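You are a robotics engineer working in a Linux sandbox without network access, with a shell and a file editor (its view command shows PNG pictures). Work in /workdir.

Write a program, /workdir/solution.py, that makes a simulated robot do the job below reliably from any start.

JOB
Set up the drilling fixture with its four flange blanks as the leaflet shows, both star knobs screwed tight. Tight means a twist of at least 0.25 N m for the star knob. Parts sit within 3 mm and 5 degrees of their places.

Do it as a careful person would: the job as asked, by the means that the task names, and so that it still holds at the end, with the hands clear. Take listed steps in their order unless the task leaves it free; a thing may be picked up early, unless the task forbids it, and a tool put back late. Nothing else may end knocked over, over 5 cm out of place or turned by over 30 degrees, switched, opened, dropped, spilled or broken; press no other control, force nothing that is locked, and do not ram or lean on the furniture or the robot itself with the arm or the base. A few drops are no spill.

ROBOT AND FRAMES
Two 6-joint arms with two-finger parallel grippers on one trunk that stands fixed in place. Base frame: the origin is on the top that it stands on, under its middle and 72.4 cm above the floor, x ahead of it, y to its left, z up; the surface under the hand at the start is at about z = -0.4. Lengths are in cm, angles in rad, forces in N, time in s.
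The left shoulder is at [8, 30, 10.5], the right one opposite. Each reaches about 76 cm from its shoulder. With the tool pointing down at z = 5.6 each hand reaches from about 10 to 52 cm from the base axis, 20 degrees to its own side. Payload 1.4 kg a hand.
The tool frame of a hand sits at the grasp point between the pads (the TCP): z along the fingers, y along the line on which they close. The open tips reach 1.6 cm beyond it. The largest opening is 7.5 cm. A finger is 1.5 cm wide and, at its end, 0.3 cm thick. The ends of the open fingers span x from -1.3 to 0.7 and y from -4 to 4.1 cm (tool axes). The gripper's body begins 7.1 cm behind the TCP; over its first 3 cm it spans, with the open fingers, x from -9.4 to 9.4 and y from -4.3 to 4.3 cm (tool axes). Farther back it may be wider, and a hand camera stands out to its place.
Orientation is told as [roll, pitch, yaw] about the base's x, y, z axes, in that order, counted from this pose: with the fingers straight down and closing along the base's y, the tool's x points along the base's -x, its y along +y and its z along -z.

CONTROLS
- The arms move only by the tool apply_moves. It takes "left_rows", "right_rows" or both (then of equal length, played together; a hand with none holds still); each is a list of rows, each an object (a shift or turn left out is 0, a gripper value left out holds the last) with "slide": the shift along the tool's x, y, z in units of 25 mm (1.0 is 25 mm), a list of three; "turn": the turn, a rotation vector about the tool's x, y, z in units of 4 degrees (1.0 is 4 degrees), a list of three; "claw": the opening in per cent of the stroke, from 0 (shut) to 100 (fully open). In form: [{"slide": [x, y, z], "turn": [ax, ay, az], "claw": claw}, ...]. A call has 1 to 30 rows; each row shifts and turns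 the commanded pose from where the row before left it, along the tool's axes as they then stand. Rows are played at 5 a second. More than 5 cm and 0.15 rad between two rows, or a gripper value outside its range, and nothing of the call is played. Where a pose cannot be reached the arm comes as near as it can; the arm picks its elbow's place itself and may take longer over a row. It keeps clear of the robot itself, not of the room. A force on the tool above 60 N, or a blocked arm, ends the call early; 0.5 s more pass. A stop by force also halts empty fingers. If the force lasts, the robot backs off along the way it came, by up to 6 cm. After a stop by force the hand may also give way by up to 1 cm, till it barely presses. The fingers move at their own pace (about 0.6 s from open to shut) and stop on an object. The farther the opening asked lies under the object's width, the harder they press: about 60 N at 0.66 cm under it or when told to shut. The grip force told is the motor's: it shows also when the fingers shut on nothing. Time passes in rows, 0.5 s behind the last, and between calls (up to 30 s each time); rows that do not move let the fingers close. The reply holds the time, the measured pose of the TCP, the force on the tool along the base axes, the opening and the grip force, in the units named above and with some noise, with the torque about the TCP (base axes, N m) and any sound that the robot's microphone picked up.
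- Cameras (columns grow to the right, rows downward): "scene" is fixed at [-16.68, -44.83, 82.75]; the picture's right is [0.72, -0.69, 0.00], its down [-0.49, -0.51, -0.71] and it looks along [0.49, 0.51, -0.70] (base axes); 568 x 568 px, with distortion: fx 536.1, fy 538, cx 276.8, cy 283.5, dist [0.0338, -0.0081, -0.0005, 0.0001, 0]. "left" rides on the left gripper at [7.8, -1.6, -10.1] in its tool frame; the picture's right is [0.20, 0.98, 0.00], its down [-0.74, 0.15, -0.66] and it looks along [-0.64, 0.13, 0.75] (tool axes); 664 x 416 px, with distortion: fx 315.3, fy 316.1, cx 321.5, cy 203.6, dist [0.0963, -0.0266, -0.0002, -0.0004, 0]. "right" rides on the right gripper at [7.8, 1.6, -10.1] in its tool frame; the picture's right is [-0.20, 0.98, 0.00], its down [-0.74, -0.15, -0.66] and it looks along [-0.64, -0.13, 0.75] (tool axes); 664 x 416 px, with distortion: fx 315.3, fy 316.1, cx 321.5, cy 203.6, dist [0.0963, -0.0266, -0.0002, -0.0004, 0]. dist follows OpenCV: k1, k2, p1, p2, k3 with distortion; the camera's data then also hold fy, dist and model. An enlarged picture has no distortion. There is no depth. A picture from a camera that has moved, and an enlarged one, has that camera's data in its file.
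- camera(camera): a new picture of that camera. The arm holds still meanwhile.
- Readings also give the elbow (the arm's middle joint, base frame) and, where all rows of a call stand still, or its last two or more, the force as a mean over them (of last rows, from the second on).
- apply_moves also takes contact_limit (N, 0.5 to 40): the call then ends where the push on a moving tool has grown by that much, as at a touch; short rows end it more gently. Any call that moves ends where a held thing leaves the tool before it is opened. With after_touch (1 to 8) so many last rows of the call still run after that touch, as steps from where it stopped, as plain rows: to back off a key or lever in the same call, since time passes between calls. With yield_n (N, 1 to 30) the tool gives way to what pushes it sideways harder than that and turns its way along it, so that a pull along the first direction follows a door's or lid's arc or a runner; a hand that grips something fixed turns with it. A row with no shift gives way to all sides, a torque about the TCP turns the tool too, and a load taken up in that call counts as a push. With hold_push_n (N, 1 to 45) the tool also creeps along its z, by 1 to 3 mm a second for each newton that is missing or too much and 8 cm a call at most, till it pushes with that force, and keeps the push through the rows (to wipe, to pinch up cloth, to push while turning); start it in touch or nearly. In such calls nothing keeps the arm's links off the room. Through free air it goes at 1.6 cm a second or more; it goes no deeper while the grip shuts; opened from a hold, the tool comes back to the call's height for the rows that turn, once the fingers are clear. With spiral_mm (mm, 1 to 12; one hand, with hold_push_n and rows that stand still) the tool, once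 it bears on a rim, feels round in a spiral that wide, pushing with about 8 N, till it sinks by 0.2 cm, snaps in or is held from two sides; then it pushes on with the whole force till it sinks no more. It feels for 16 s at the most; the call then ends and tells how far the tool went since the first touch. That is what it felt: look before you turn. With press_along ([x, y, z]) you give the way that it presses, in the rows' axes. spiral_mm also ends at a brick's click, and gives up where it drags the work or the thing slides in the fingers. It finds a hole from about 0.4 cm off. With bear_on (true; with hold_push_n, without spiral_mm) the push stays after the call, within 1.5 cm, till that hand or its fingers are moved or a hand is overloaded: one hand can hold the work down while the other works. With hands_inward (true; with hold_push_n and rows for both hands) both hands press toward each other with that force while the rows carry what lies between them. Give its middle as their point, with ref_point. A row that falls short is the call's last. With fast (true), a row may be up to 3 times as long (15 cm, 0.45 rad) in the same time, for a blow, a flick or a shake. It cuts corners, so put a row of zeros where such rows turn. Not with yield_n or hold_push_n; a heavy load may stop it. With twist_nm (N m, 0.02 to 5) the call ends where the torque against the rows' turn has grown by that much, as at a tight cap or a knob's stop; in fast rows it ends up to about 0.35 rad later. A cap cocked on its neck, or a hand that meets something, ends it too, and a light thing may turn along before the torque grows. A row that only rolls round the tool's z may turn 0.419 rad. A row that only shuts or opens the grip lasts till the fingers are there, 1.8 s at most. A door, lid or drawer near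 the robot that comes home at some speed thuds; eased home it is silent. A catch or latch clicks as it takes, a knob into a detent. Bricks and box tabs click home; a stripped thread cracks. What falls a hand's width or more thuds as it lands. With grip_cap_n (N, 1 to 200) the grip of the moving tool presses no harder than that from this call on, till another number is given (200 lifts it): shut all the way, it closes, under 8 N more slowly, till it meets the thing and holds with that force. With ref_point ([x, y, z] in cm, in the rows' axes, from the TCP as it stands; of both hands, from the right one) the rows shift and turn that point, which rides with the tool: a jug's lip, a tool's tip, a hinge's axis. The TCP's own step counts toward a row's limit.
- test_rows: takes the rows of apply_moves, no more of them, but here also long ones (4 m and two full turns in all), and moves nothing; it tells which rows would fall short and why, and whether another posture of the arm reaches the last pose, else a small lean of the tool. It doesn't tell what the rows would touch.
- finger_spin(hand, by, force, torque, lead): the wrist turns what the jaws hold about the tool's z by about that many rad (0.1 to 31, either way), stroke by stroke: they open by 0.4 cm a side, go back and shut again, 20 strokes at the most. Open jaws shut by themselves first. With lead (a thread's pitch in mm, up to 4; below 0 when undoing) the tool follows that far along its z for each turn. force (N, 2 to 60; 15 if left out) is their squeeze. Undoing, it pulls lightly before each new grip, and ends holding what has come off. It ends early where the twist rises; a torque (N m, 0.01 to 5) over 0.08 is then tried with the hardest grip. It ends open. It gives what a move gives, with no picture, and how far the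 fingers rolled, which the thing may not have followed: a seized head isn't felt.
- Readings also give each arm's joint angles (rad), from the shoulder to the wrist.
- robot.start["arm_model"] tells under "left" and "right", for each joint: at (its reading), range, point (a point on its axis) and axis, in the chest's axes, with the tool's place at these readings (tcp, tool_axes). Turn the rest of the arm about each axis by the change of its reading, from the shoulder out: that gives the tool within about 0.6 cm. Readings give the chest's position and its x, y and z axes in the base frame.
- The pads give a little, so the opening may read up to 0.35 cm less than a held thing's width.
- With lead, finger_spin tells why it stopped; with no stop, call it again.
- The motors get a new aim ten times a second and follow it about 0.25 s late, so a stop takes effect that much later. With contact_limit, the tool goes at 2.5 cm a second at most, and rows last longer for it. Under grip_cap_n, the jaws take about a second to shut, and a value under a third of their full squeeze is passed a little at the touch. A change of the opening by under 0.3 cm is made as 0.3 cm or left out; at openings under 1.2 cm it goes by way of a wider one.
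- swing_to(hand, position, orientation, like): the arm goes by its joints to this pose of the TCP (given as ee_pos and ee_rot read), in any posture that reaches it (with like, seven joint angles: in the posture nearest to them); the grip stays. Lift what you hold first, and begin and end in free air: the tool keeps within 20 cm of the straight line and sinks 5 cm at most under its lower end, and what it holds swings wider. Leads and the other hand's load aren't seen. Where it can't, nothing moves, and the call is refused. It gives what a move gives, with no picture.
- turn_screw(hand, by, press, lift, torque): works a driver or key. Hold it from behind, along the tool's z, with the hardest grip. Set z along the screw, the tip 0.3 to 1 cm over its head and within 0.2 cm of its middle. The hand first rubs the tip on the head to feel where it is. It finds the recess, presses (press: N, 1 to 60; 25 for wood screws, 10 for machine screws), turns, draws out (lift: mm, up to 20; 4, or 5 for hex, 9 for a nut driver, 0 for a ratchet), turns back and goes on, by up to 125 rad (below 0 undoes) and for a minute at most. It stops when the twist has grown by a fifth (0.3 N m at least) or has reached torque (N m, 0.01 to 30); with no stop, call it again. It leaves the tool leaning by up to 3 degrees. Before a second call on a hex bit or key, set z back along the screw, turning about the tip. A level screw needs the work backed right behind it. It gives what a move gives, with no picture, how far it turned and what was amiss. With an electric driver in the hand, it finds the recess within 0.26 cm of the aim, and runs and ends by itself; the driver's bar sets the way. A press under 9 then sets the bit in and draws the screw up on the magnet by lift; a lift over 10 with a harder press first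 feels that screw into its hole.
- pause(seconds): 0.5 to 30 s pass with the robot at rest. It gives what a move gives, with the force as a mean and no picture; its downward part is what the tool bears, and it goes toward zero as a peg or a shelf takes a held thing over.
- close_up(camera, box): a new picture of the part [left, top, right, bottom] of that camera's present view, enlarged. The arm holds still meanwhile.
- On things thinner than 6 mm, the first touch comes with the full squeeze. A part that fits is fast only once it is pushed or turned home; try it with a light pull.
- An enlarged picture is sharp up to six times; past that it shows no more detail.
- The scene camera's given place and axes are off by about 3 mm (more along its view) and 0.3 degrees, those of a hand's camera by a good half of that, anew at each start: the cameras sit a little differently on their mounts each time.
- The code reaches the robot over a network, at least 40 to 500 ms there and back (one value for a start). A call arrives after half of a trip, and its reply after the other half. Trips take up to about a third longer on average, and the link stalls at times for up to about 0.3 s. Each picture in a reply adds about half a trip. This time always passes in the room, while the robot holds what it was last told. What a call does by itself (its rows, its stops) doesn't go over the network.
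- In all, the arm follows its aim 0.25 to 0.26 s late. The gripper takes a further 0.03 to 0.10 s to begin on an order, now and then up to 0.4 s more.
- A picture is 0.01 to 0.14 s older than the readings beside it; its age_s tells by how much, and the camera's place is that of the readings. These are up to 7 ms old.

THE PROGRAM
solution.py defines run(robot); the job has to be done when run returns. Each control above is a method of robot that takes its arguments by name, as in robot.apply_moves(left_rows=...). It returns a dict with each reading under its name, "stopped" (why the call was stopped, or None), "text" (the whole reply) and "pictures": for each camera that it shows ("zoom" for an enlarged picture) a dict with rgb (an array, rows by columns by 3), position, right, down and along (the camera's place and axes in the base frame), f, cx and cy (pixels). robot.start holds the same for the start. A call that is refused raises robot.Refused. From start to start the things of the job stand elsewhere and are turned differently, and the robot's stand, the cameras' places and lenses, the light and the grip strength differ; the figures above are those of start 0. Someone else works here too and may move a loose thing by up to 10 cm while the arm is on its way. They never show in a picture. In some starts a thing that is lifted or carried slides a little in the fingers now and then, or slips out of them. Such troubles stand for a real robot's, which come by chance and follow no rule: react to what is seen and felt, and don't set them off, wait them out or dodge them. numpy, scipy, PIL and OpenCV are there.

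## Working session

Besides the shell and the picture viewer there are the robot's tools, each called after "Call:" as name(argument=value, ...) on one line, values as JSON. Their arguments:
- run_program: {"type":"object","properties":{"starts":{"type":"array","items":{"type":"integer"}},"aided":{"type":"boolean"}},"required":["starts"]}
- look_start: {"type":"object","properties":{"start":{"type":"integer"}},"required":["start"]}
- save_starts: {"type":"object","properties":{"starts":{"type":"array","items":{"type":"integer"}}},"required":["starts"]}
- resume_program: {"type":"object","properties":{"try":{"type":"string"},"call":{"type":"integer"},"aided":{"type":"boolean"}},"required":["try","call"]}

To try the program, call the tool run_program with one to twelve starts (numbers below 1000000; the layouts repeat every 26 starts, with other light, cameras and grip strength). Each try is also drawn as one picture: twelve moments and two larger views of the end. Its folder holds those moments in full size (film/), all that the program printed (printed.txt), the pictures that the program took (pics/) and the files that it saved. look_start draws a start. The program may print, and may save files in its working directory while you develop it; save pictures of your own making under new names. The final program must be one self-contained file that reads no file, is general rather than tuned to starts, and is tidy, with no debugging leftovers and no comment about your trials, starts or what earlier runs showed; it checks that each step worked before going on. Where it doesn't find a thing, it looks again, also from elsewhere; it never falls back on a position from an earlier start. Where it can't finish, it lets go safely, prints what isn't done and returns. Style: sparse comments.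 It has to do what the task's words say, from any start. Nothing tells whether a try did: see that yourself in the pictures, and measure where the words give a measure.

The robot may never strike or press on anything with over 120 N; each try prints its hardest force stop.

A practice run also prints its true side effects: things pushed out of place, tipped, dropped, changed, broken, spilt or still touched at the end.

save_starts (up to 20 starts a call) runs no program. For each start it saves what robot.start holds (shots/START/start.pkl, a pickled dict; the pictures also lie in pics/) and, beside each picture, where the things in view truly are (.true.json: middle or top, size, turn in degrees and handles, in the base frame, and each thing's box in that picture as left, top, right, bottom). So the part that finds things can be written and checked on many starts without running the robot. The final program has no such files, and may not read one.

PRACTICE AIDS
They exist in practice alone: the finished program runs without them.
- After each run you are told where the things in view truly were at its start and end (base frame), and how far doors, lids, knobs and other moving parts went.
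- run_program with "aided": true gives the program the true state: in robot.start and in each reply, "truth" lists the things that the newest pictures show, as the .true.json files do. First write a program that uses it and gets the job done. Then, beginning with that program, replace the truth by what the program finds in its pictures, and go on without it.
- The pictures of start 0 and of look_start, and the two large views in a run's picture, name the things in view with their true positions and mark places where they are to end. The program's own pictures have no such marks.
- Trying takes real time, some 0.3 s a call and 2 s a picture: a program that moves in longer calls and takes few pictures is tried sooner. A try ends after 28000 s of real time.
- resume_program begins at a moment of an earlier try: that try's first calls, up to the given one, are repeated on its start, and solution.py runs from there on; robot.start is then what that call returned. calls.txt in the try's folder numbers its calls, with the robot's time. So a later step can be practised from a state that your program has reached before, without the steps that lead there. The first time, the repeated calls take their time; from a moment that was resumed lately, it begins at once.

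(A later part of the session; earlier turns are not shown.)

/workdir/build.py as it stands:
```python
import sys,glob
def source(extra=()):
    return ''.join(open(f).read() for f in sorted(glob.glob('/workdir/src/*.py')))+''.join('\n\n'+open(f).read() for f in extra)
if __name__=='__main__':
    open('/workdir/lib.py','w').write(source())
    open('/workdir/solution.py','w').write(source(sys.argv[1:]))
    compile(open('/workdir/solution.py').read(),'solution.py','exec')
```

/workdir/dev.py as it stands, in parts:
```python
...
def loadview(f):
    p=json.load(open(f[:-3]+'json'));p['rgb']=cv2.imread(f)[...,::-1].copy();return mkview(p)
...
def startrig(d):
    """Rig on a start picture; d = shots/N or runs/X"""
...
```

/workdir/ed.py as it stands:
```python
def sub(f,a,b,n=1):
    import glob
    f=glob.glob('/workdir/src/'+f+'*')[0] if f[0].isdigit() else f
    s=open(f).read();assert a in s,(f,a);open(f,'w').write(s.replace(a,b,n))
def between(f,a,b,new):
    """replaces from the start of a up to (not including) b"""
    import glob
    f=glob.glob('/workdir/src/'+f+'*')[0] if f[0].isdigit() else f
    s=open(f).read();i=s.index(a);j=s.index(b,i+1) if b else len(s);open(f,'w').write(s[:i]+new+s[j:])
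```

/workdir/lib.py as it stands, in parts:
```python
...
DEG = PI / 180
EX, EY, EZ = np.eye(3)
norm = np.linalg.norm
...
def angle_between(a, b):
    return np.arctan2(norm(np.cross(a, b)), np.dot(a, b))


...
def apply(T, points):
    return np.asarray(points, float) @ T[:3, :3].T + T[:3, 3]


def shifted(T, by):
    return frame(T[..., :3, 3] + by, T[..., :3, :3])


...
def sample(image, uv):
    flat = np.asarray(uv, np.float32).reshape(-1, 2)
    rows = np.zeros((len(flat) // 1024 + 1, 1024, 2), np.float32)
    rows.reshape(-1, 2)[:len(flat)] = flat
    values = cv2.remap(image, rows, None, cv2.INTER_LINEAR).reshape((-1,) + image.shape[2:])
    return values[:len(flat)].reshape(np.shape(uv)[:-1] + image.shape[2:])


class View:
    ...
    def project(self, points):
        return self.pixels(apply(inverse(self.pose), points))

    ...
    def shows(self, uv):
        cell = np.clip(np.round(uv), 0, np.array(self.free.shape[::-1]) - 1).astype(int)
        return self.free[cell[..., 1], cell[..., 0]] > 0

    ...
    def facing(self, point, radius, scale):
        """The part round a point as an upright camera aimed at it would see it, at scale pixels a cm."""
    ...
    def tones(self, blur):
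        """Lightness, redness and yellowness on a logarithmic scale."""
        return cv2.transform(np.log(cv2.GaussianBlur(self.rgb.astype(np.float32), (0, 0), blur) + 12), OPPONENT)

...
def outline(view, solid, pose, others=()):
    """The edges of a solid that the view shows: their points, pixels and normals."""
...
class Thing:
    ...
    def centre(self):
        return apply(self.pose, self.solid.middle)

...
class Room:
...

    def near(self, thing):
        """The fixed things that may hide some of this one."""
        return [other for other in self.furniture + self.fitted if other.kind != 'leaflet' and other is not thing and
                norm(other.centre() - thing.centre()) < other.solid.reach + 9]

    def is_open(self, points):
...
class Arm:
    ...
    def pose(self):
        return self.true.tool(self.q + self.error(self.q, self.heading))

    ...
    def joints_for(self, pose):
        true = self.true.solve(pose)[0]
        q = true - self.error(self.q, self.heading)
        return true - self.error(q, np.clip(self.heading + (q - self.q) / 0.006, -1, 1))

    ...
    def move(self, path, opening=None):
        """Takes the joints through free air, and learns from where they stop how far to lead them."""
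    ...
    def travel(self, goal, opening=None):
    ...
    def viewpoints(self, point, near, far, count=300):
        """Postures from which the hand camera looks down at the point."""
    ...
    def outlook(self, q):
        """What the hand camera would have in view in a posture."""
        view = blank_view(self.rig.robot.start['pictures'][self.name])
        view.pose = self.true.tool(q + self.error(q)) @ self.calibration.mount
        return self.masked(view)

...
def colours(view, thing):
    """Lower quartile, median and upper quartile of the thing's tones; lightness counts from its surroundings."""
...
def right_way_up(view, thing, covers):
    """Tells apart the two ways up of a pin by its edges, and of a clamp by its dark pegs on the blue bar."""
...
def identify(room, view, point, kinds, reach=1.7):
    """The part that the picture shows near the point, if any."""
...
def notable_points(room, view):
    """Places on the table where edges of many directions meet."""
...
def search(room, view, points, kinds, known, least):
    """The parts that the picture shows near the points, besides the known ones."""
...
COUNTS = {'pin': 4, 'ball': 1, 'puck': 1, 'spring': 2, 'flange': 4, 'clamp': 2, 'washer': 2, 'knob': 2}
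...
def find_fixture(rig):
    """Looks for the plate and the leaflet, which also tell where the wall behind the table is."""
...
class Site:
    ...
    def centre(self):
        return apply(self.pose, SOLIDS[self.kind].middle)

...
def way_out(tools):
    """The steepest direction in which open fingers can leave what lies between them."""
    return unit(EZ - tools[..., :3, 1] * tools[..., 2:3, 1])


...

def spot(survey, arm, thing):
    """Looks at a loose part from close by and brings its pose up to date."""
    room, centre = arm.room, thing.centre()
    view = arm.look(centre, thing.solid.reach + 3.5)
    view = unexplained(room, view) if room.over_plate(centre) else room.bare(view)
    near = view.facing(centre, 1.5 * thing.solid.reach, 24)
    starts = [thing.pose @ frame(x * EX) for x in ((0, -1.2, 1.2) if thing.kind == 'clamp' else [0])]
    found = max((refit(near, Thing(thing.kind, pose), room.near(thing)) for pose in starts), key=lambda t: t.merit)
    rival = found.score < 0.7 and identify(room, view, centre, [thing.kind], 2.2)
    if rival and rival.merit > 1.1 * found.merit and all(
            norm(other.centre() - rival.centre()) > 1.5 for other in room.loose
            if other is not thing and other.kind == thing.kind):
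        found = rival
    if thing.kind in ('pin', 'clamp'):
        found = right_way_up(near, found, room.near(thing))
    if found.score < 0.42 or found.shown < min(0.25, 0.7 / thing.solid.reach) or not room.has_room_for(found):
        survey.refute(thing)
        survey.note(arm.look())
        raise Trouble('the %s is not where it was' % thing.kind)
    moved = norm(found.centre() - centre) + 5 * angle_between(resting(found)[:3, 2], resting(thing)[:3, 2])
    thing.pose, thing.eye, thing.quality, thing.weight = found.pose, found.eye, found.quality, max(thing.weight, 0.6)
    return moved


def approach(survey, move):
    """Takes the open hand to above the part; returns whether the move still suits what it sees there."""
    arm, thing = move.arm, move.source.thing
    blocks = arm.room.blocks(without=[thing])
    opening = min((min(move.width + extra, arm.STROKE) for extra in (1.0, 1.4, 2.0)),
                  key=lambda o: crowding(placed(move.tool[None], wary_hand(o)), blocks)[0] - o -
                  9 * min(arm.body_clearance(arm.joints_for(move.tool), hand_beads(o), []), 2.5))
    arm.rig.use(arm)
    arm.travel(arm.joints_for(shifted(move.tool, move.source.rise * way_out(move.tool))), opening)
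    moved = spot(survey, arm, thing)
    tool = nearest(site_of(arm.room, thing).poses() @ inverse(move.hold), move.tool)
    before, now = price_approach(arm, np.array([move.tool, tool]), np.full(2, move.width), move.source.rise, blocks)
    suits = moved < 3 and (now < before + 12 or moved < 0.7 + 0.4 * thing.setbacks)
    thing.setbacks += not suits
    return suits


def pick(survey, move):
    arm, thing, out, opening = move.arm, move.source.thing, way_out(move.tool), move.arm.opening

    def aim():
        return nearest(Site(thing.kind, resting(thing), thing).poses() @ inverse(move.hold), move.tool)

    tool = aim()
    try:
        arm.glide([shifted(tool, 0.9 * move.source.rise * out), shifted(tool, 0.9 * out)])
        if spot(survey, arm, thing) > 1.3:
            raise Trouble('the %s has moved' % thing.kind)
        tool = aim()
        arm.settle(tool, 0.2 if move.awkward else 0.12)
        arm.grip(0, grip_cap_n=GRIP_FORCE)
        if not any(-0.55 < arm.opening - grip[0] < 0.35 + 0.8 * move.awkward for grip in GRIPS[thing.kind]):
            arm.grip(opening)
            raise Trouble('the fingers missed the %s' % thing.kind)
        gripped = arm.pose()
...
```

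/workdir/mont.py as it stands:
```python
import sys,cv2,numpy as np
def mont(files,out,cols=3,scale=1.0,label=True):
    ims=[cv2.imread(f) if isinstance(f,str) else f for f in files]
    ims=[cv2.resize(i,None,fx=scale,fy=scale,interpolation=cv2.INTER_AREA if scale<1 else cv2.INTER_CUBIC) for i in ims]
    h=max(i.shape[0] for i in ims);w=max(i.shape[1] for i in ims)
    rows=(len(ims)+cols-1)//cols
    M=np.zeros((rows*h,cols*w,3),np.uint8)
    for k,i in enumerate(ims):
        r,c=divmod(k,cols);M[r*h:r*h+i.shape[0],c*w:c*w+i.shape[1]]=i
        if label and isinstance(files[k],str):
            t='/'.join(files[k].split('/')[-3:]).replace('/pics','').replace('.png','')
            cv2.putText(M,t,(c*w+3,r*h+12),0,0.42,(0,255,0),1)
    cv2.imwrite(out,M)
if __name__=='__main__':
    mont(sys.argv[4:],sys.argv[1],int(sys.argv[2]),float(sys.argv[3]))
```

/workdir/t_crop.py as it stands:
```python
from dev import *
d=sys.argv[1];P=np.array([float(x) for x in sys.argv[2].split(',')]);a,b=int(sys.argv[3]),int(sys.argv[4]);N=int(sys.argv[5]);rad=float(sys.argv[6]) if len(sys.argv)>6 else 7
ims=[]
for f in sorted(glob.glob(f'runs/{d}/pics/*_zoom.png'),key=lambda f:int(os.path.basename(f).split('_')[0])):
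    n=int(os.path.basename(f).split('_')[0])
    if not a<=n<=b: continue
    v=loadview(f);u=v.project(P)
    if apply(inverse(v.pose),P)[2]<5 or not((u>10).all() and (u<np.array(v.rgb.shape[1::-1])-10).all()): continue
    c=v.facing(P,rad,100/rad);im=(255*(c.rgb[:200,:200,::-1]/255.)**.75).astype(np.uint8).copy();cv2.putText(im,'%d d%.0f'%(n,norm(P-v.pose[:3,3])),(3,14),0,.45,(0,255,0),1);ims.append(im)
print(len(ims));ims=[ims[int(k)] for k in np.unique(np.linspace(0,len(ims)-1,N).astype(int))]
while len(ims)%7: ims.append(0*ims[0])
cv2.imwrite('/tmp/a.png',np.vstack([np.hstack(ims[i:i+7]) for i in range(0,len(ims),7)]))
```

View /tmp/a.png

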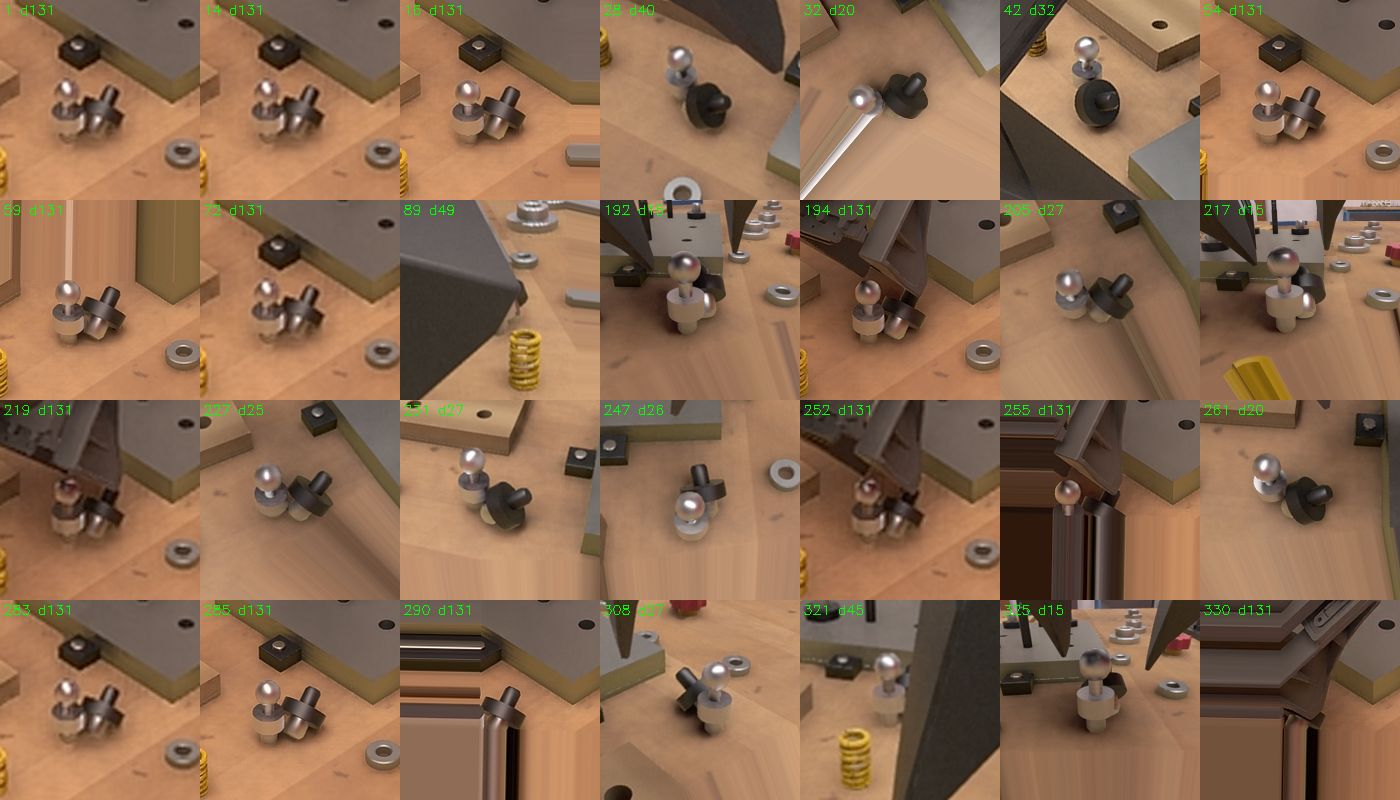

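```bash
cd /workdir && cat > t_z.py <<'EOF'
from dev import *
import lib
d='runs/037_start179'
rig=startrig(d);find_fixture(rig);room=rig.room;print(room.plate[:3,3])
P=np.array([27.1,-3.7,.6])
ll=lib.looks_like
for n in (54,285,205,227,231,261,42):
    v=loadview(d+'/pics/%03d_zoom.png'%n)
    pts=notable_points(room,v);pts=pts[norm((pts-P)[:,:2],axis=1)<6]
    print(n,'points',pts.round(1).tolist())
    lib.looks_like=ll
    print('   as is',[(t.kind,t.centre().round(1).tolist(),round(t.score,2),round(t.quality,2)) for t in search(room,v,pts,list(COUNTS),[],0.38)])
    lib.looks_like=lambda *a:True
    F=search(room,v,pts,list(COUNTS),[],0.38)
    print('   no colour',[(t.kind,t.centre().round(1).tolist(),round(t.score,2),round(t.quality,2)) for t in F])
    t=identify(room,v,P,['pin'],2.2)
    if t: print('   direct',t.centre().round(1),round(t.score,2),round(t.merit,2),'tilt',round(angle_between(t.pose[:3,2],EZ)/DEG),colours(v.facing(t.centre(),1.4*t.solid.reach,16),t).round(2).tolist())
    G=apply(room.plate,[(x,y,0) for x in np.linspace(-11,11,12) for y in np.linspace(-7,7,8)]);u=v.project(G);u=u[v.shows(u)]
    if len(u): print('   plate tones',np.median(sample(v.tones(1.),u),axis=0).round(2))
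EOF
python t_z.py
```

```text
[ 35.887 -20.857   0.18 ]
54 points [[29.6, -3.1, -0.5], [28.9, -6.3, -0.5], [26.0, -2.0, -0.5], [25.8, -9.3, -0.5], [25.8, -3.9, -0.5], [26.4, 0.3, -0.5]]
   as is [('ball', [27.5, -1.2, 0.6], np.float64(0.59), np.float64(0.39)), ('pin', [27.0, -3.9, -0.5], np.float64(0.52), np.float64(0.27))]
   no colour [('ball', [27.5, -1.2, 0.6], np.float64(0.59), np.float64(0.39)), ('pin', [27.0, -3.9, -0.5], np.float64(0.52), np.float64(0.27))]
   direct [27.  -3.9 -0.5] 0.52 1.47 tilt 128 [[-1.08, -0.67, -0.17], [0.16, 0.27, 0.33], [0.14, 0.29, 0.5]]
   plate tones [4.46 0.18 0.22]
285 points [[29.4, -3.0, -0.5], [28.8, -6.2, -0.5], [26.1, -9.5, -0.5], [25.8, -1.9, -0.5], [25.6, -3.8, -0.5], [26.6, 0.0, -0.5]]
   as is [('pin', [27.0, -3.9, -0.5], np.float64(0.52), np.float64(0.27))]
   no colour [('ball', [27.5, -1.2, 0.6], np.float64(0.59), np.float64(0.39)), ('pin', [27.0, -3.9, -0.5], np.float64(0.52), np.float64(0.27))]
   direct [27.  -3.9 -0.5] 0.51 1.44 tilt 128 [[-1.07, -0.67, -0.17], [0.16, 0.28, 0.33], [0.14, 0.3, 0.49]]
   plate tones [4.44 0.18 0.2 ]
205 points [[27.0, -2.8, -0.5], [29.0, -2.1, -0.5], [27.5, -5.1, -0.5], [28.9, -6.6, -0.5], [29.2, -4.4, -0.5], [31.4, -3.6, -0.5], [30.9, -7.9, -0.5]]
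   as is [('pin', [27.3, -4.6, 0.2], np.float64(0.58), np.float64(0.32)), ('ball', [28.0, -1.9, 0.8], np.float64(0.51), np.float64(0.3))]
   no colour [('pin', [27.3, -4.6, 0.2], np.float64(0.58), np.float64(0.32)), ('ball', [28.0, -1.9, 0.8], np.float64(0.51), np.float64(0.3))]
   direct [27.2 -4.6  0.2] 0.6 1.85 tilt 130 [[-1.03, -0.82, -0.59], [0.12, 0.18, 0.22], [0.11, 0.28, 0.39]]
   plate tones [4.42 0.09 0.12]
227 points [[31.3, -2.5, -0.5], [27.6, -3.7, -0.5], [29.3, -4.9, -0.5], [26.5, -5.2, -0.5], [29.3, -2.1, -0.5], [27.2, -0.3, -0.5], [29.8, -8.8, -0.5]]
   as is [('ball', [28.2, -1.9, 0.9], np.float64(0.59), np.float64(0.39)), ('pin', [27.4, -4.6, 0.3], np.float64(0.57), np.float64(0.32))]
   no colour [('ball', [28.2, -1.9, 0.9], np.float64(0.59), np.float64(0.39)), ('pin', [27.4, -4.6, 0.3], np.float64(0.57), np.float64(0.32))]
   direct [27.4 -4.6  0.3] 0.59 1.79 tilt 130 [[-1.04, -0.78, -0.45], [0.12, 0.19, 0.23], [0.1, 0.26, 0.41]]
   plate tones [4.51 0.09 0.11]
231 points [[26.9, -1.8, -0.5], [30.3, 0.4, -0.5], [27.9, -4.0, -0.5], [29.5, -4.9, -0.5], [27.4, -6.1, -0.5], [30.0, -2.0, -0.5], [31.5, -7.8, -0.5], [25.9, -3.7, -0.5]]
   as is [('ball', [28.1, -1.3, 0.8], np.float64(0.48), np.float64(0.25)), ('pin', [27.2, -4.1, 0.1], np.float64(0.42), np.float64(0.16)), ('pin', [33.8, -8.7, -0.6], np.float64(0.43), np.float64(0.04))]
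   no colour [('ball', [28.1, -1.3, 0.8], np.float64(0.48), np.float64(0.25)), ('spring', [34.6, -8.3, -1.2], np.float64(0.56), np.float64(0.12)), ('pin', [27.2, -4.1, 0.1], np.float64(0.42), np.float64(0.16))]
   direct [27.2 -4.1  0.1] 0.41 0.86 tilt 129 [[-1.26, -1.17, -1.01], [0.11, 0.17, 0.21], [0.13, 0.27, 0.41]]
   plate tones [4.5  0.08 0.09]
261 points [[28.3, -0.8, -0.5], [30.6, -0.6, -0.5], [27.5, -4.3, -0.5], [28.8, -5.5, -0.5], [26.9, -2.1, -0.5]]
   as is [('pin', [27.2, -4.1, 0.6], np.float64(0.65), np.float64(0.4)), ('ball', [27.9, -1.4, 1.2], np.float64(0.59), np.float64(0.39))]
   no colour [('pin', [27.2, -4.1, 0.6], np.float64(0.65), np.float64(0.4)), ('ball', [27.9, -1.4, 1.2], np.float64(0.59), np.float64(0.39))]
   direct [27.2 -4.1  0.6] 0.65 2.04 tilt 129 [[-1.34, -1.16, -0.96], [0.12, 0.16, 0.21], [0.14, 0.23, 0.36]]
   plate tones [4.4  0.09 0.12]
42 points [[27.8, -3.7, -0.5], [27.0, -8.3, -0.5], [27.5, 0.2, -0.5], [27.5, -5.9, -0.5], [26.1, -4.8, -0.5], [29.4, -4.5, -0.5]]
   as is [('pin', [27.1, -3.4, 0.2], np.float64(0.51), np.float64(0.22)), ('ball', [27.8, -0.4, 0.9], np.float64(0.46), np.float64(0.2))]
   no colour [('pin', [27.1, -3.4, 0.2], np.float64(0.51), np.float64(0.22)), ('ball', [27.8, -0.4, 0.9], np.float64(0.46), np.float64(0.2))]
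   direct [27.1 -3.4  0.2] 0.49 1.24 tilt 128 [[-1.51, -1.35, -1.16], [0.06, 0.1, 0.17], [0.09, 0.14, 0.31]]
   plate tones [4.54 0.04 0.07]
```

```bash
cd /workdir; cat src/80_plan.py; sed -n 1,88p src/25_clear.py
```

```text
# ---------------------------------------------------------------- planning

# Width between the fingers, lowest height on the part that they may reach, greatest lean, price, roll.
GRIPS = {'pin': [(3.1, 1.55, 180, 0, 0), (1.54, 2.5, 30, 8, 0)],
         'ball': [(2.2, 1.6, 180, 0, 0), (1.77, 3.55, 90, 4, 0), (1.19, 0.05, 180, 8, 0)],
         'puck': [(2.6, 2.2, 180, 0, 0)], 'spring': [(1.8, 1.5, 110, 0, 0)],
         'flange': [(3.2, 1.15, 45, 0, 0), (5.2, 0.15, 180, 4, 0)],
         'clamp': [(2.6, 0.7, 45, 0, 0), (2.6, 1.25, 30, 4, 0), (1.3, 1.2, 30, 4, 90), (1.3, 1.2, 30, 4, -90),
                   (2.6, 0.9, 45, 4, 180)],
         'washer': [(2.5, 0.1, 110, 0, 0)], 'knob': [(3.85, 1.05, 180, 0, 0)]}
LAYING_TILTS = {'pin': (0, 51, 128), 'ball': (0, 96), 'puck': (0, 90), 'spring': (0, 90), 'flange': (0, 55, 132),
                'clamp': (0, 50, ON_END), 'washer': (0, 50), 'knob': (0, 48, 90)}
TIP_CORNERS = np.array([(0.57, 0, 1.6), (-0.57, 0, 1.6)])
NEVER, RELAY_PRICE = 1e4, 10


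def spun(pose, count):
    return pose @ frame(R=about(2, 2 * PI * np.arange(count) / count))


def upright(pose):
    return frame(pose[:3, 3], turn_onto(pose[:3, 2], EZ) @ pose[:3, :3])


@functools.lru_cache(None)
def holds(kind, awkward=False):
    """The ways to hold a part: its poses in the tool's frame, the widths to be spanned and the prices.

    Awkward holds, canted or off the middle, serve where a part is too near or too far for the others.
    """
    found = []
    cants = np.arange(-0.5, 0.51, 0.125) if awkward else [0]
    offsets = (-4.5, -2.5, 0, 2.5, 4.5) if awkward and kind == 'clamp' else [0]
    for (width, floor, most, price, roll), lean, cant, offset in itertools.product(
            GRIPS[kind], np.arange(-172.5, 181, 7.5), cants, offsets):
        if abs(lean) <= most + 8 * awkward:
            R = about(1, PI + lean * DEG)
            pad = np.array([0.2 * np.sin(lean * DEG) - 0.15, 0, 1.15])
            pivot = pad + (0.55 - max(0.4, ((pad - TIP_CORNERS) @ R[:, 2]).max())) * R[:, 2]
            rolled = frame(1.25 * EZ, about(0, roll * DEG)) @ frame(-1.25 * EZ)
            pose = frame(pivot, R @ about(0, cant)) @ frame([offset, 0, -floor - 0.55]) @ rolled
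            extra = min(abs(lean - 4) / 28, 1.8) ** 2 + 25 * abs(cant) ** 0.7 + 1.5 * abs(offset)
            found.append((pose, max(width, 2.2), price + extra))
    return tuple(np.array(column) for column in zip(*found))


class Site:
    """A pose in which a part lies or is to lie; the hand comes down on it from 'rise' above.

    The hand's margins shrink by 'leeway' at a part that has proved hard to get at.
    """
    care = 0

    def __init__(self, kind, pose, thing=None):
        self.kind, self.pose, self.thing = kind, pose, thing
        self.rise = apply(pose, SOLIDS[kind].hull)[:, 2].max() - self.centre()[2] + 2.0
        self.leeway = np.clip(0.3 * (thing.setbacks - 1), 0, 1.2) if thing else 0

    def centre(self):
        return apply(self.pose, SOLIDS[self.kind].middle)

    def poses(self):
        """The poses that are as good as this one by the part's symmetry."""
        if self.kind == 'clamp' or self.kind == 'knob' and self.thing:
            return spun(self.pose, 2 if self.kind == 'clamp' else 8)
        axis = self.pose[:3, 2]
        level = unit(np.cross(EZ, axis) + 1e-6 * np.cross(axis, EX))
        return spun(frame(self.pose[:3, 3], np.array([np.cross(level, axis), level, axis]).T), 24)


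def way_out(tools):
    """The steepest direction in which open fingers can leave what lies between them."""
    return unit(EZ - tools[..., :3, 1] * tools[..., 2:3, 1])


def crowding(spheres, blocks):
    """For each set of spheres, a price for how near it comes to the blocks."""
    low, high = spheres[..., :3].min((0, 1)), spheres[..., :3].max((0, 1))
    price = np.zeros(len(spheres))
    for block in blocks:
        centre, extent = block.pose[:3, 3], abs(block.pose[:3, :3]) @ block.half[[0, -2, -1]]
        if (centre + extent + 4 > low).all() and (centre - extent - 4 < high).all():
            near = (abs(spheres[..., :3] - centre) < extent + spheres[..., 3:] + 1.2).all(-1)
            gaps = np.full(near.shape, 1.2)
            gaps[near] = block.distance(spheres[near][:, :3]) - spheres[near][:, 3]
            gap = np.minimum(gaps.min(1), 1.2)
            price += 1.5 * (1.2 - gap) ** 2 + 150 * np.maximum(-gap, 0) + NEVER * (gap < -0.4)
    return price


def wary_hand(opening):
    """The hand with a margin that grows away from the fingertips."""
    spheres = hand_beads(opening)
    spheres[:, 3] += 0.045 * norm(spheres[:, [0, 2]] - [0, 1.6], axis=1)
    return spheres


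def price_approach(arm, tools, widths, rise, blocks, leeway=0):
    """For each tool pose, the price of coming straight down onto it."""
    path = shifted(tools[:, None], np.array([0, 0.3, 0.6, 1])[:, None] * rise * way_out(tools)[:, None])
    joints, room = arm.solve(path)
    room = (room + [0, 0.005, 0.01, 0.02]).min(1)
    price = (np.maximum(0.25 - room, 0) / 0.11) ** 2 + 600 * np.maximum(0.06 - room, 0) + NEVER * (room < 0.015)
    price += 0.15 * (joints[:, 0, 4:] ** 2).sum(1)
    sight = beads(*np.outer([0.25, 0.8], arm.calibration.mount[:3, 3] - EZ) + EZ, 0.7, 6)
    for width in set(widths):
        some = np.flatnonzero((price < NEVER) & (widths == width))
        if len(some):
            hand = wary_hand(width + 1.0) - [0, 0, 0, leeway]
            price[some] += crowding(placed(path[some], hand).reshape(len(some), -1, 4), blocks)
            some = some[price[some] < NEVER]
        if len(some):
            price[some] += np.minimum(crowding(placed(path[some], sight).reshape(len(some), -1, 4), blocks), 2.5)
            gap = arm.body_clearance(joints[some][:, [0, 2, 3]], hand_beads(width + 1.0), blocks).min(1)
            price[some] += 3 * np.maximum(2.3 - gap, 0) ** 3 + NEVER * (gap < 0.1 - leeway)
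    for failed in arm.failures:
        price += 10 * np.exp(-(norm(tools[:, :3, 3] - failed[:3, 3], axis=1) / 3) ** 2 -
                             norm(tools[:, :3, :3] - failed[:3, :3], axis=(1, 2)) ** 2 / 0.4)
    return price


def price_site(arm, site, hold_poses, widths):
    """For each way to hold the part, the least price of the site and the tool pose that has it."""
    tools = site.poses()[None] @ inverse(hold_poses)[:, None]
    prices = np.full(tools.shape[:2], NEVER)
    sensible = (tools[..., 2, 2] < -0.33) & ((abs(tools[..., 2, 1]) < 0.73) | (site.kind == 'clamp'))
    blocks = arm.room.blocks(without=[site.thing])
    prices[sensible] = price_approach(arm, tools[sensible], np.broadcast_to(widths[:, None], prices.shape)[sensible],
                                      site.rise, blocks, site.leeway) + 20 * tools[sensible][:, 2, 1] ** 2
    prices += site.care * np.maximum(tools[..., 2, 2] + 0.8, 0)
    return prices.min(1), tools[np.arange(len(tools)), prices.argmin(1)]


def cheapest(*moves):
    return min(moves, key=lambda move: move.price)


class Planner:
    """Finds the cheapest ways to carry parts between sites in the room as it is now."""

    def __init__(self, rig, awkward=False):
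        self.rig, self.room, self.awkward = rig, rig.room, awkward
        self.priced = functools.lru_cache(None)(lambda arm, site: price_site(arm, site, *holds(site.kind, awkward)[:2]))

    def carry(self, source, target):
        poses, widths, prices = holds(source.kind, self.awkward)
        best = SimpleNamespace(price=NEVER)
        for arm in self.rig.arms:
            taking, tools = self.priced(arm, source)
            some = np.argsort(prices + taking)[:min(50, (taking < 100).sum())]
            if len(some):
                total = (prices + taking)[some] + price_site(arm, target, poses[some], widths[some])[0]
                k = some[total.argmin()]
                if total.min() < best.price:
                    best = SimpleNamespace(price=total.min(), arm=arm, source=source, target=target,
                                           hold=poses[k], width=widths[k], tool=tools[k], awkward=self.awkward)
        return best

    def free_sites(self, kind, tilts, count):
        """Poses on the bare table between the arms' bases and the furniture."""
        room, rng, solid = self.room, self.rig.random, SOLIDS[kind]
        corners = np.array([arm.true.base for arm in self.rig.arms] + [*apply(room.plate, [(-32, 4, 0), (32, 4, 0)])])
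        spots = rng.dirichlet([0.8] * 4, 20 * count) @ corners * [1, 1, 0] + (room.level + 0.5) * EZ
        gaps = clearance(np.c_[spots, np.full(len(spots), solid.reach)][:, None], room.blocks()[1:], 5.0)
        reach = cdist(spots[:, :2], corners[:2, :2])
        merits = gaps + rng.uniform(0, 3, len(gaps)) - 0.4 * np.maximum(18 - reach.min(1), 0)
        merits -= (np.arange(len(gaps)) % 3 > 0) * 0.3 * np.maximum(reach.max(1) - 46, 0)
        sites = []
        for place, tilt in zip(spots[np.argsort(-merits)[:count]], itertools.cycle(tilts)):
            R = about(2, rng.uniform(0, 2 * PI)) @ tilted(kind, tilt)
            sites.append(Site(kind, frame(place - R @ solid.middle * [1, 1, 0] - (solid.hull @ R[2]).min() * EZ, R)))
        return sites

    def relay(self, source, seats, then):
        """The move to a place on the table from which the part is easier to fit."""
        tilt = angle_between(source.pose[:3, 2], EZ) / DEG
        tilts = [t for t in LAYING_TILTS[source.kind] if tilt - 105 < t < tilt + 20 or t == 51]
        best = SimpleNamespace(price=NEVER)
        for site in self.free_sites(source.kind, tilts, 24 * len(tilts)):
            move = self.carry(source, site)
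            if move.price < best.price - 2:
                onward = min(then.carry(seat, site).price for seat in seats)
                hope = 60 - 20 * site.pose[2, 2] + 0.2 * norm(site.centre() - seats[0].centre())
                move.price += min(onward, hope) + 4 * (site.kind == 'pin' and site.pose[2, 2] > 0.9)
                best = cheapest(best, move)
        best.price += RELAY_PRICE
        return best


# ---------------------------------------------------------------- clearance

def beads(a, b, radius, count):
    return np.c_[np.linspace(a, b, count), np.full(count, radius)]


FINGER_SECTIONS = [(1.6, -0.7, 0.3), (0.8, -1.3, 0.42), (0, -1.9, 0.56), (-1.1, -2.8, 0.75), (-2.6, -4.3, 1.35),
                   (-4.1, -5.9, 2.0), (-5.1, -9.5, 2.4)]
FINGER = np.vstack([beads((0.6, y, z), (rear, y, z), 0, int(2.2 - rear / 1.4))
                    for z, rear, thickness in FINGER_SECTIONS for y in (0, thickness)])
PALM = np.vstack([beads((x, -3.1, -7.4), (x, 3.1, -7.4), 1.45, 4) for x in (-0.7, -4.5, -8.4)] +
                 [beads((-4.41, 0, -11), (-4.41, 0, -17), 3.2, 3), beads((0, 0, -10.5), (5, 0, -10.5), 1.6, 3),
                  beads((7.9, -1.6, -10.6), (7.9, 1.6, -10.6), 1.85, 2)])
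LINKS = [np.vstack([beads((0, 0, 0), (0, 0, 22), 4.2, 6), [0, 0, 26.4, 5.2]]),
         np.vstack([[-5, 0, 5, 5], beads((-4.5, 0, 8), (0, 0, 25.2), 3.8, 6)]),
         np.array([[0, 0, -3, 3.6], [4.5, 0, -3, 3.2], [6.5, 0, -7.4, 3.9]])]
HAND_ROUGHLY = np.array([[-4.4, 0, -14, 4], [-4.4, 0, -6.5, 7.8], [0, 0, -1.5, 5.6],
                         [2, 0, -11, 2.5], [7, 0, -10.6, 3.8]])
FINGER_RIDGES = [[(0.57, 0.26, 1.6), (0.59, 0.73, -1.11), (0.62, 1.74, -3.6)],
                 [(0.57, 0.26, 1.6), (0.57, 0, 1.6), (-0.57, 0, 1.6), (-2.32, 0, -0.6), (-4.64, 0.2, -3)]]


def finger_pieces(opening):
    """Corners of convex pieces that cover the fingers and the gripper's body."""
    sections = [(1.7, -0.62, 0.33), (-1.1, -2.9, 0.84), (-4.6, -6.5, 2.45), (-7, -9.5, 2.6)]
    corners = np.array([[(x, y + opening / 2, z) for x in (0.68, rear) for y in (-0.07, thickness)]
                        for z, rear, thickness in sections])
    pieces = [np.vstack(pair) * [1, side, 1] for pair in zip(corners, corners[1:]) for side in (1, -1)]
    return pieces + [np.array(list(itertools.product((1, -9), (-6, 6), (-5.5, -8))))]


def carried(solid, pose):
    hull = solid.hull[::len(solid.hull) // 24 + 1]
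    return placed(pose, np.c_[hull, np.zeros(len(hull))])


def hand_beads(opening):
    finger = FINGER + [0, opening / 2, 0, 0]
    return np.vstack([finger, finger * [1, -1, 1, 1], PALM])


def placed(T, spheres):
    """Spheres (x, y, z, radius) carried along by any array of poses."""
    centres = spheres[:, :3] @ np.swapaxes(T[..., :3, :3], -1, -2) + T[..., None, :3, 3]
    return np.concatenate([centres, np.broadcast_to(spheres[:, 3:], centres.shape[:-1] + (1,))], -1)


class Block:
    """A box with three half sides, or a cylinder with a radius and a half height."""

    def __init__(self, pose, half):
        self.pose, self.half, self.reach = pose, np.array(half, float), norm(half)

    def moved(self, T):
        return Block(T @ self.pose, self.half)

    def distance(self, points):
        p = (points - self.pose[:3, 3]) @ self.pose[:3, :3]
        if len(self.half) == 2:
            p = np.stack([np.hypot(p[..., 0], p[..., 1]), p[..., 2]], -1)
        beyond = abs(p) - self.half
        return norm(np.maximum(beyond, 0), axis=-1) + np.minimum(beyond.max(-1), 0)


def column(radius, low, high, at=(0, 0)):
    return Block(frame([*at, (low + high) / 2]), (radius, (high - low) / 2))


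def slab(length, width, low, high, at=(0, 0)):
    return Block(frame([*at, (low + high) / 2]), (length / 2, width / 2, (high - low) / 2))


def clearance(spheres, blocks, enough=4.0):
    """For each set of spheres, its least distance from the blocks."""
    flat = spheres.reshape(-1, 4)
    gaps = np.full(len(flat), enough)
    for block in blocks:
        offset = flat[:, :3] - block.pose[:3, 3]
        near = np.einsum('ij,ij->i', offset, offset) < (block.reach + enough + flat[:, 3]) ** 2
        gaps[near] = np.minimum(gaps[near], block.distance(flat[near, :3]) - flat[near, 3])
    return gaps.reshape(spheres.shape[:-1]).min(-1)


def gap_between(spheres, others):
    apart = cdist(spheres.reshape(-1, 4)[:, :3], others[:, :3]) - others[:, 3]
    return (apart.min(1).reshape(spheres.shape[:-1]) - spheres[..., 3]).min(-1)
```

```bash
cd /workdir && python - <<'EOF'
from ed import *
sub('50','''    def near(self, thing):
        """The fixed things that may hide some of this one."""
        return [other for other in self.furniture + self.fitted if other.kind != 'leaflet' and other is not thing and
                norm(other.centre() - thing.centre()) < other.solid.reach + 9]
''','''    def near(self, thing, loose=False):
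        """The things that may hide some of this one."""
        return [other for other in self.furniture + self.fitted + self.loose * loose if other.kind != 'leaflet' and
                other is not thing and norm(other.centre() - thing.centre()) < other.solid.reach + 9]
''')
sub('85','''def spot(survey, arm, thing):
    """Looks at a loose part from close by and brings its pose up to date."""
    room, centre = arm.room, thing.centre()
''','''def edges_in_sight(arm, q, thing, covered=True):
    covers = [(other.solid, other.pose) for other in arm.room.near(thing, loose=True) if covered]
    return len(outline(arm.outlook(q), thing.solid, thing.pose, covers)[0])


def is_hidden(arm, q, thing):
    return edges_in_sight(arm, q, thing) < 0.55 * edges_in_sight(arm, q, thing, covered=False)


def spot(survey, arm, thing):
    """Looks at a loose part from close by and brings its pose up to date."""
    room, centre, covers = arm.room, thing.centre(), arm.room.near(thing, loose=True)
''')
sub('85','Thing(thing.kind, pose), room.near(thing)) for pose in starts), key=lambda t: t.merit)','Thing(thing.kind, pose), covers) for pose in starts), key=lambda t: t.merit)')
sub('85','found = right_way_up(near, found, room.near(thing))','found = right_way_up(near, found, covers)')
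sub('85','''    arm.travel(arm.joints_for(shifted(move.tool, move.source.rise * way_out(move.tool))), opening)
    moved = spot(survey, arm, thing)
''','''    above = lookout = arm.joints_for(shifted(move.tool, move.source.rise * way_out(move.tool)))
    if is_hidden(arm, above, thing):
        lookout = max([above, *arm.viewpoints(thing.centre(), 17, 28)[:40]],
                      key=lambda q: edges_in_sight(arm, q, thing) / (1 + 0.1 * abs(q - above).max()))
    arm.travel(lookout, opening)
    moved = spot(survey, arm, thing)
''')
sub('85','''    thing.setbacks += not suits
    return suits
''','''    thing.setbacks += not suits
    if suits and lookout is not above:
        arm.travel(above)
    return suits
''')
sub('85','if spot(survey, arm, thing) > 1.3:','if not is_hidden(arm, arm.q, thing) and spot(survey, arm, thing) > 1.3:')
EOF
python build.py; python lint.py; python t_crop.py 037_start169 73,22.5,0.8 0 460 35 9
```

```text
once ['run']
attr never read set()
edges unused {'eye'}
91
```

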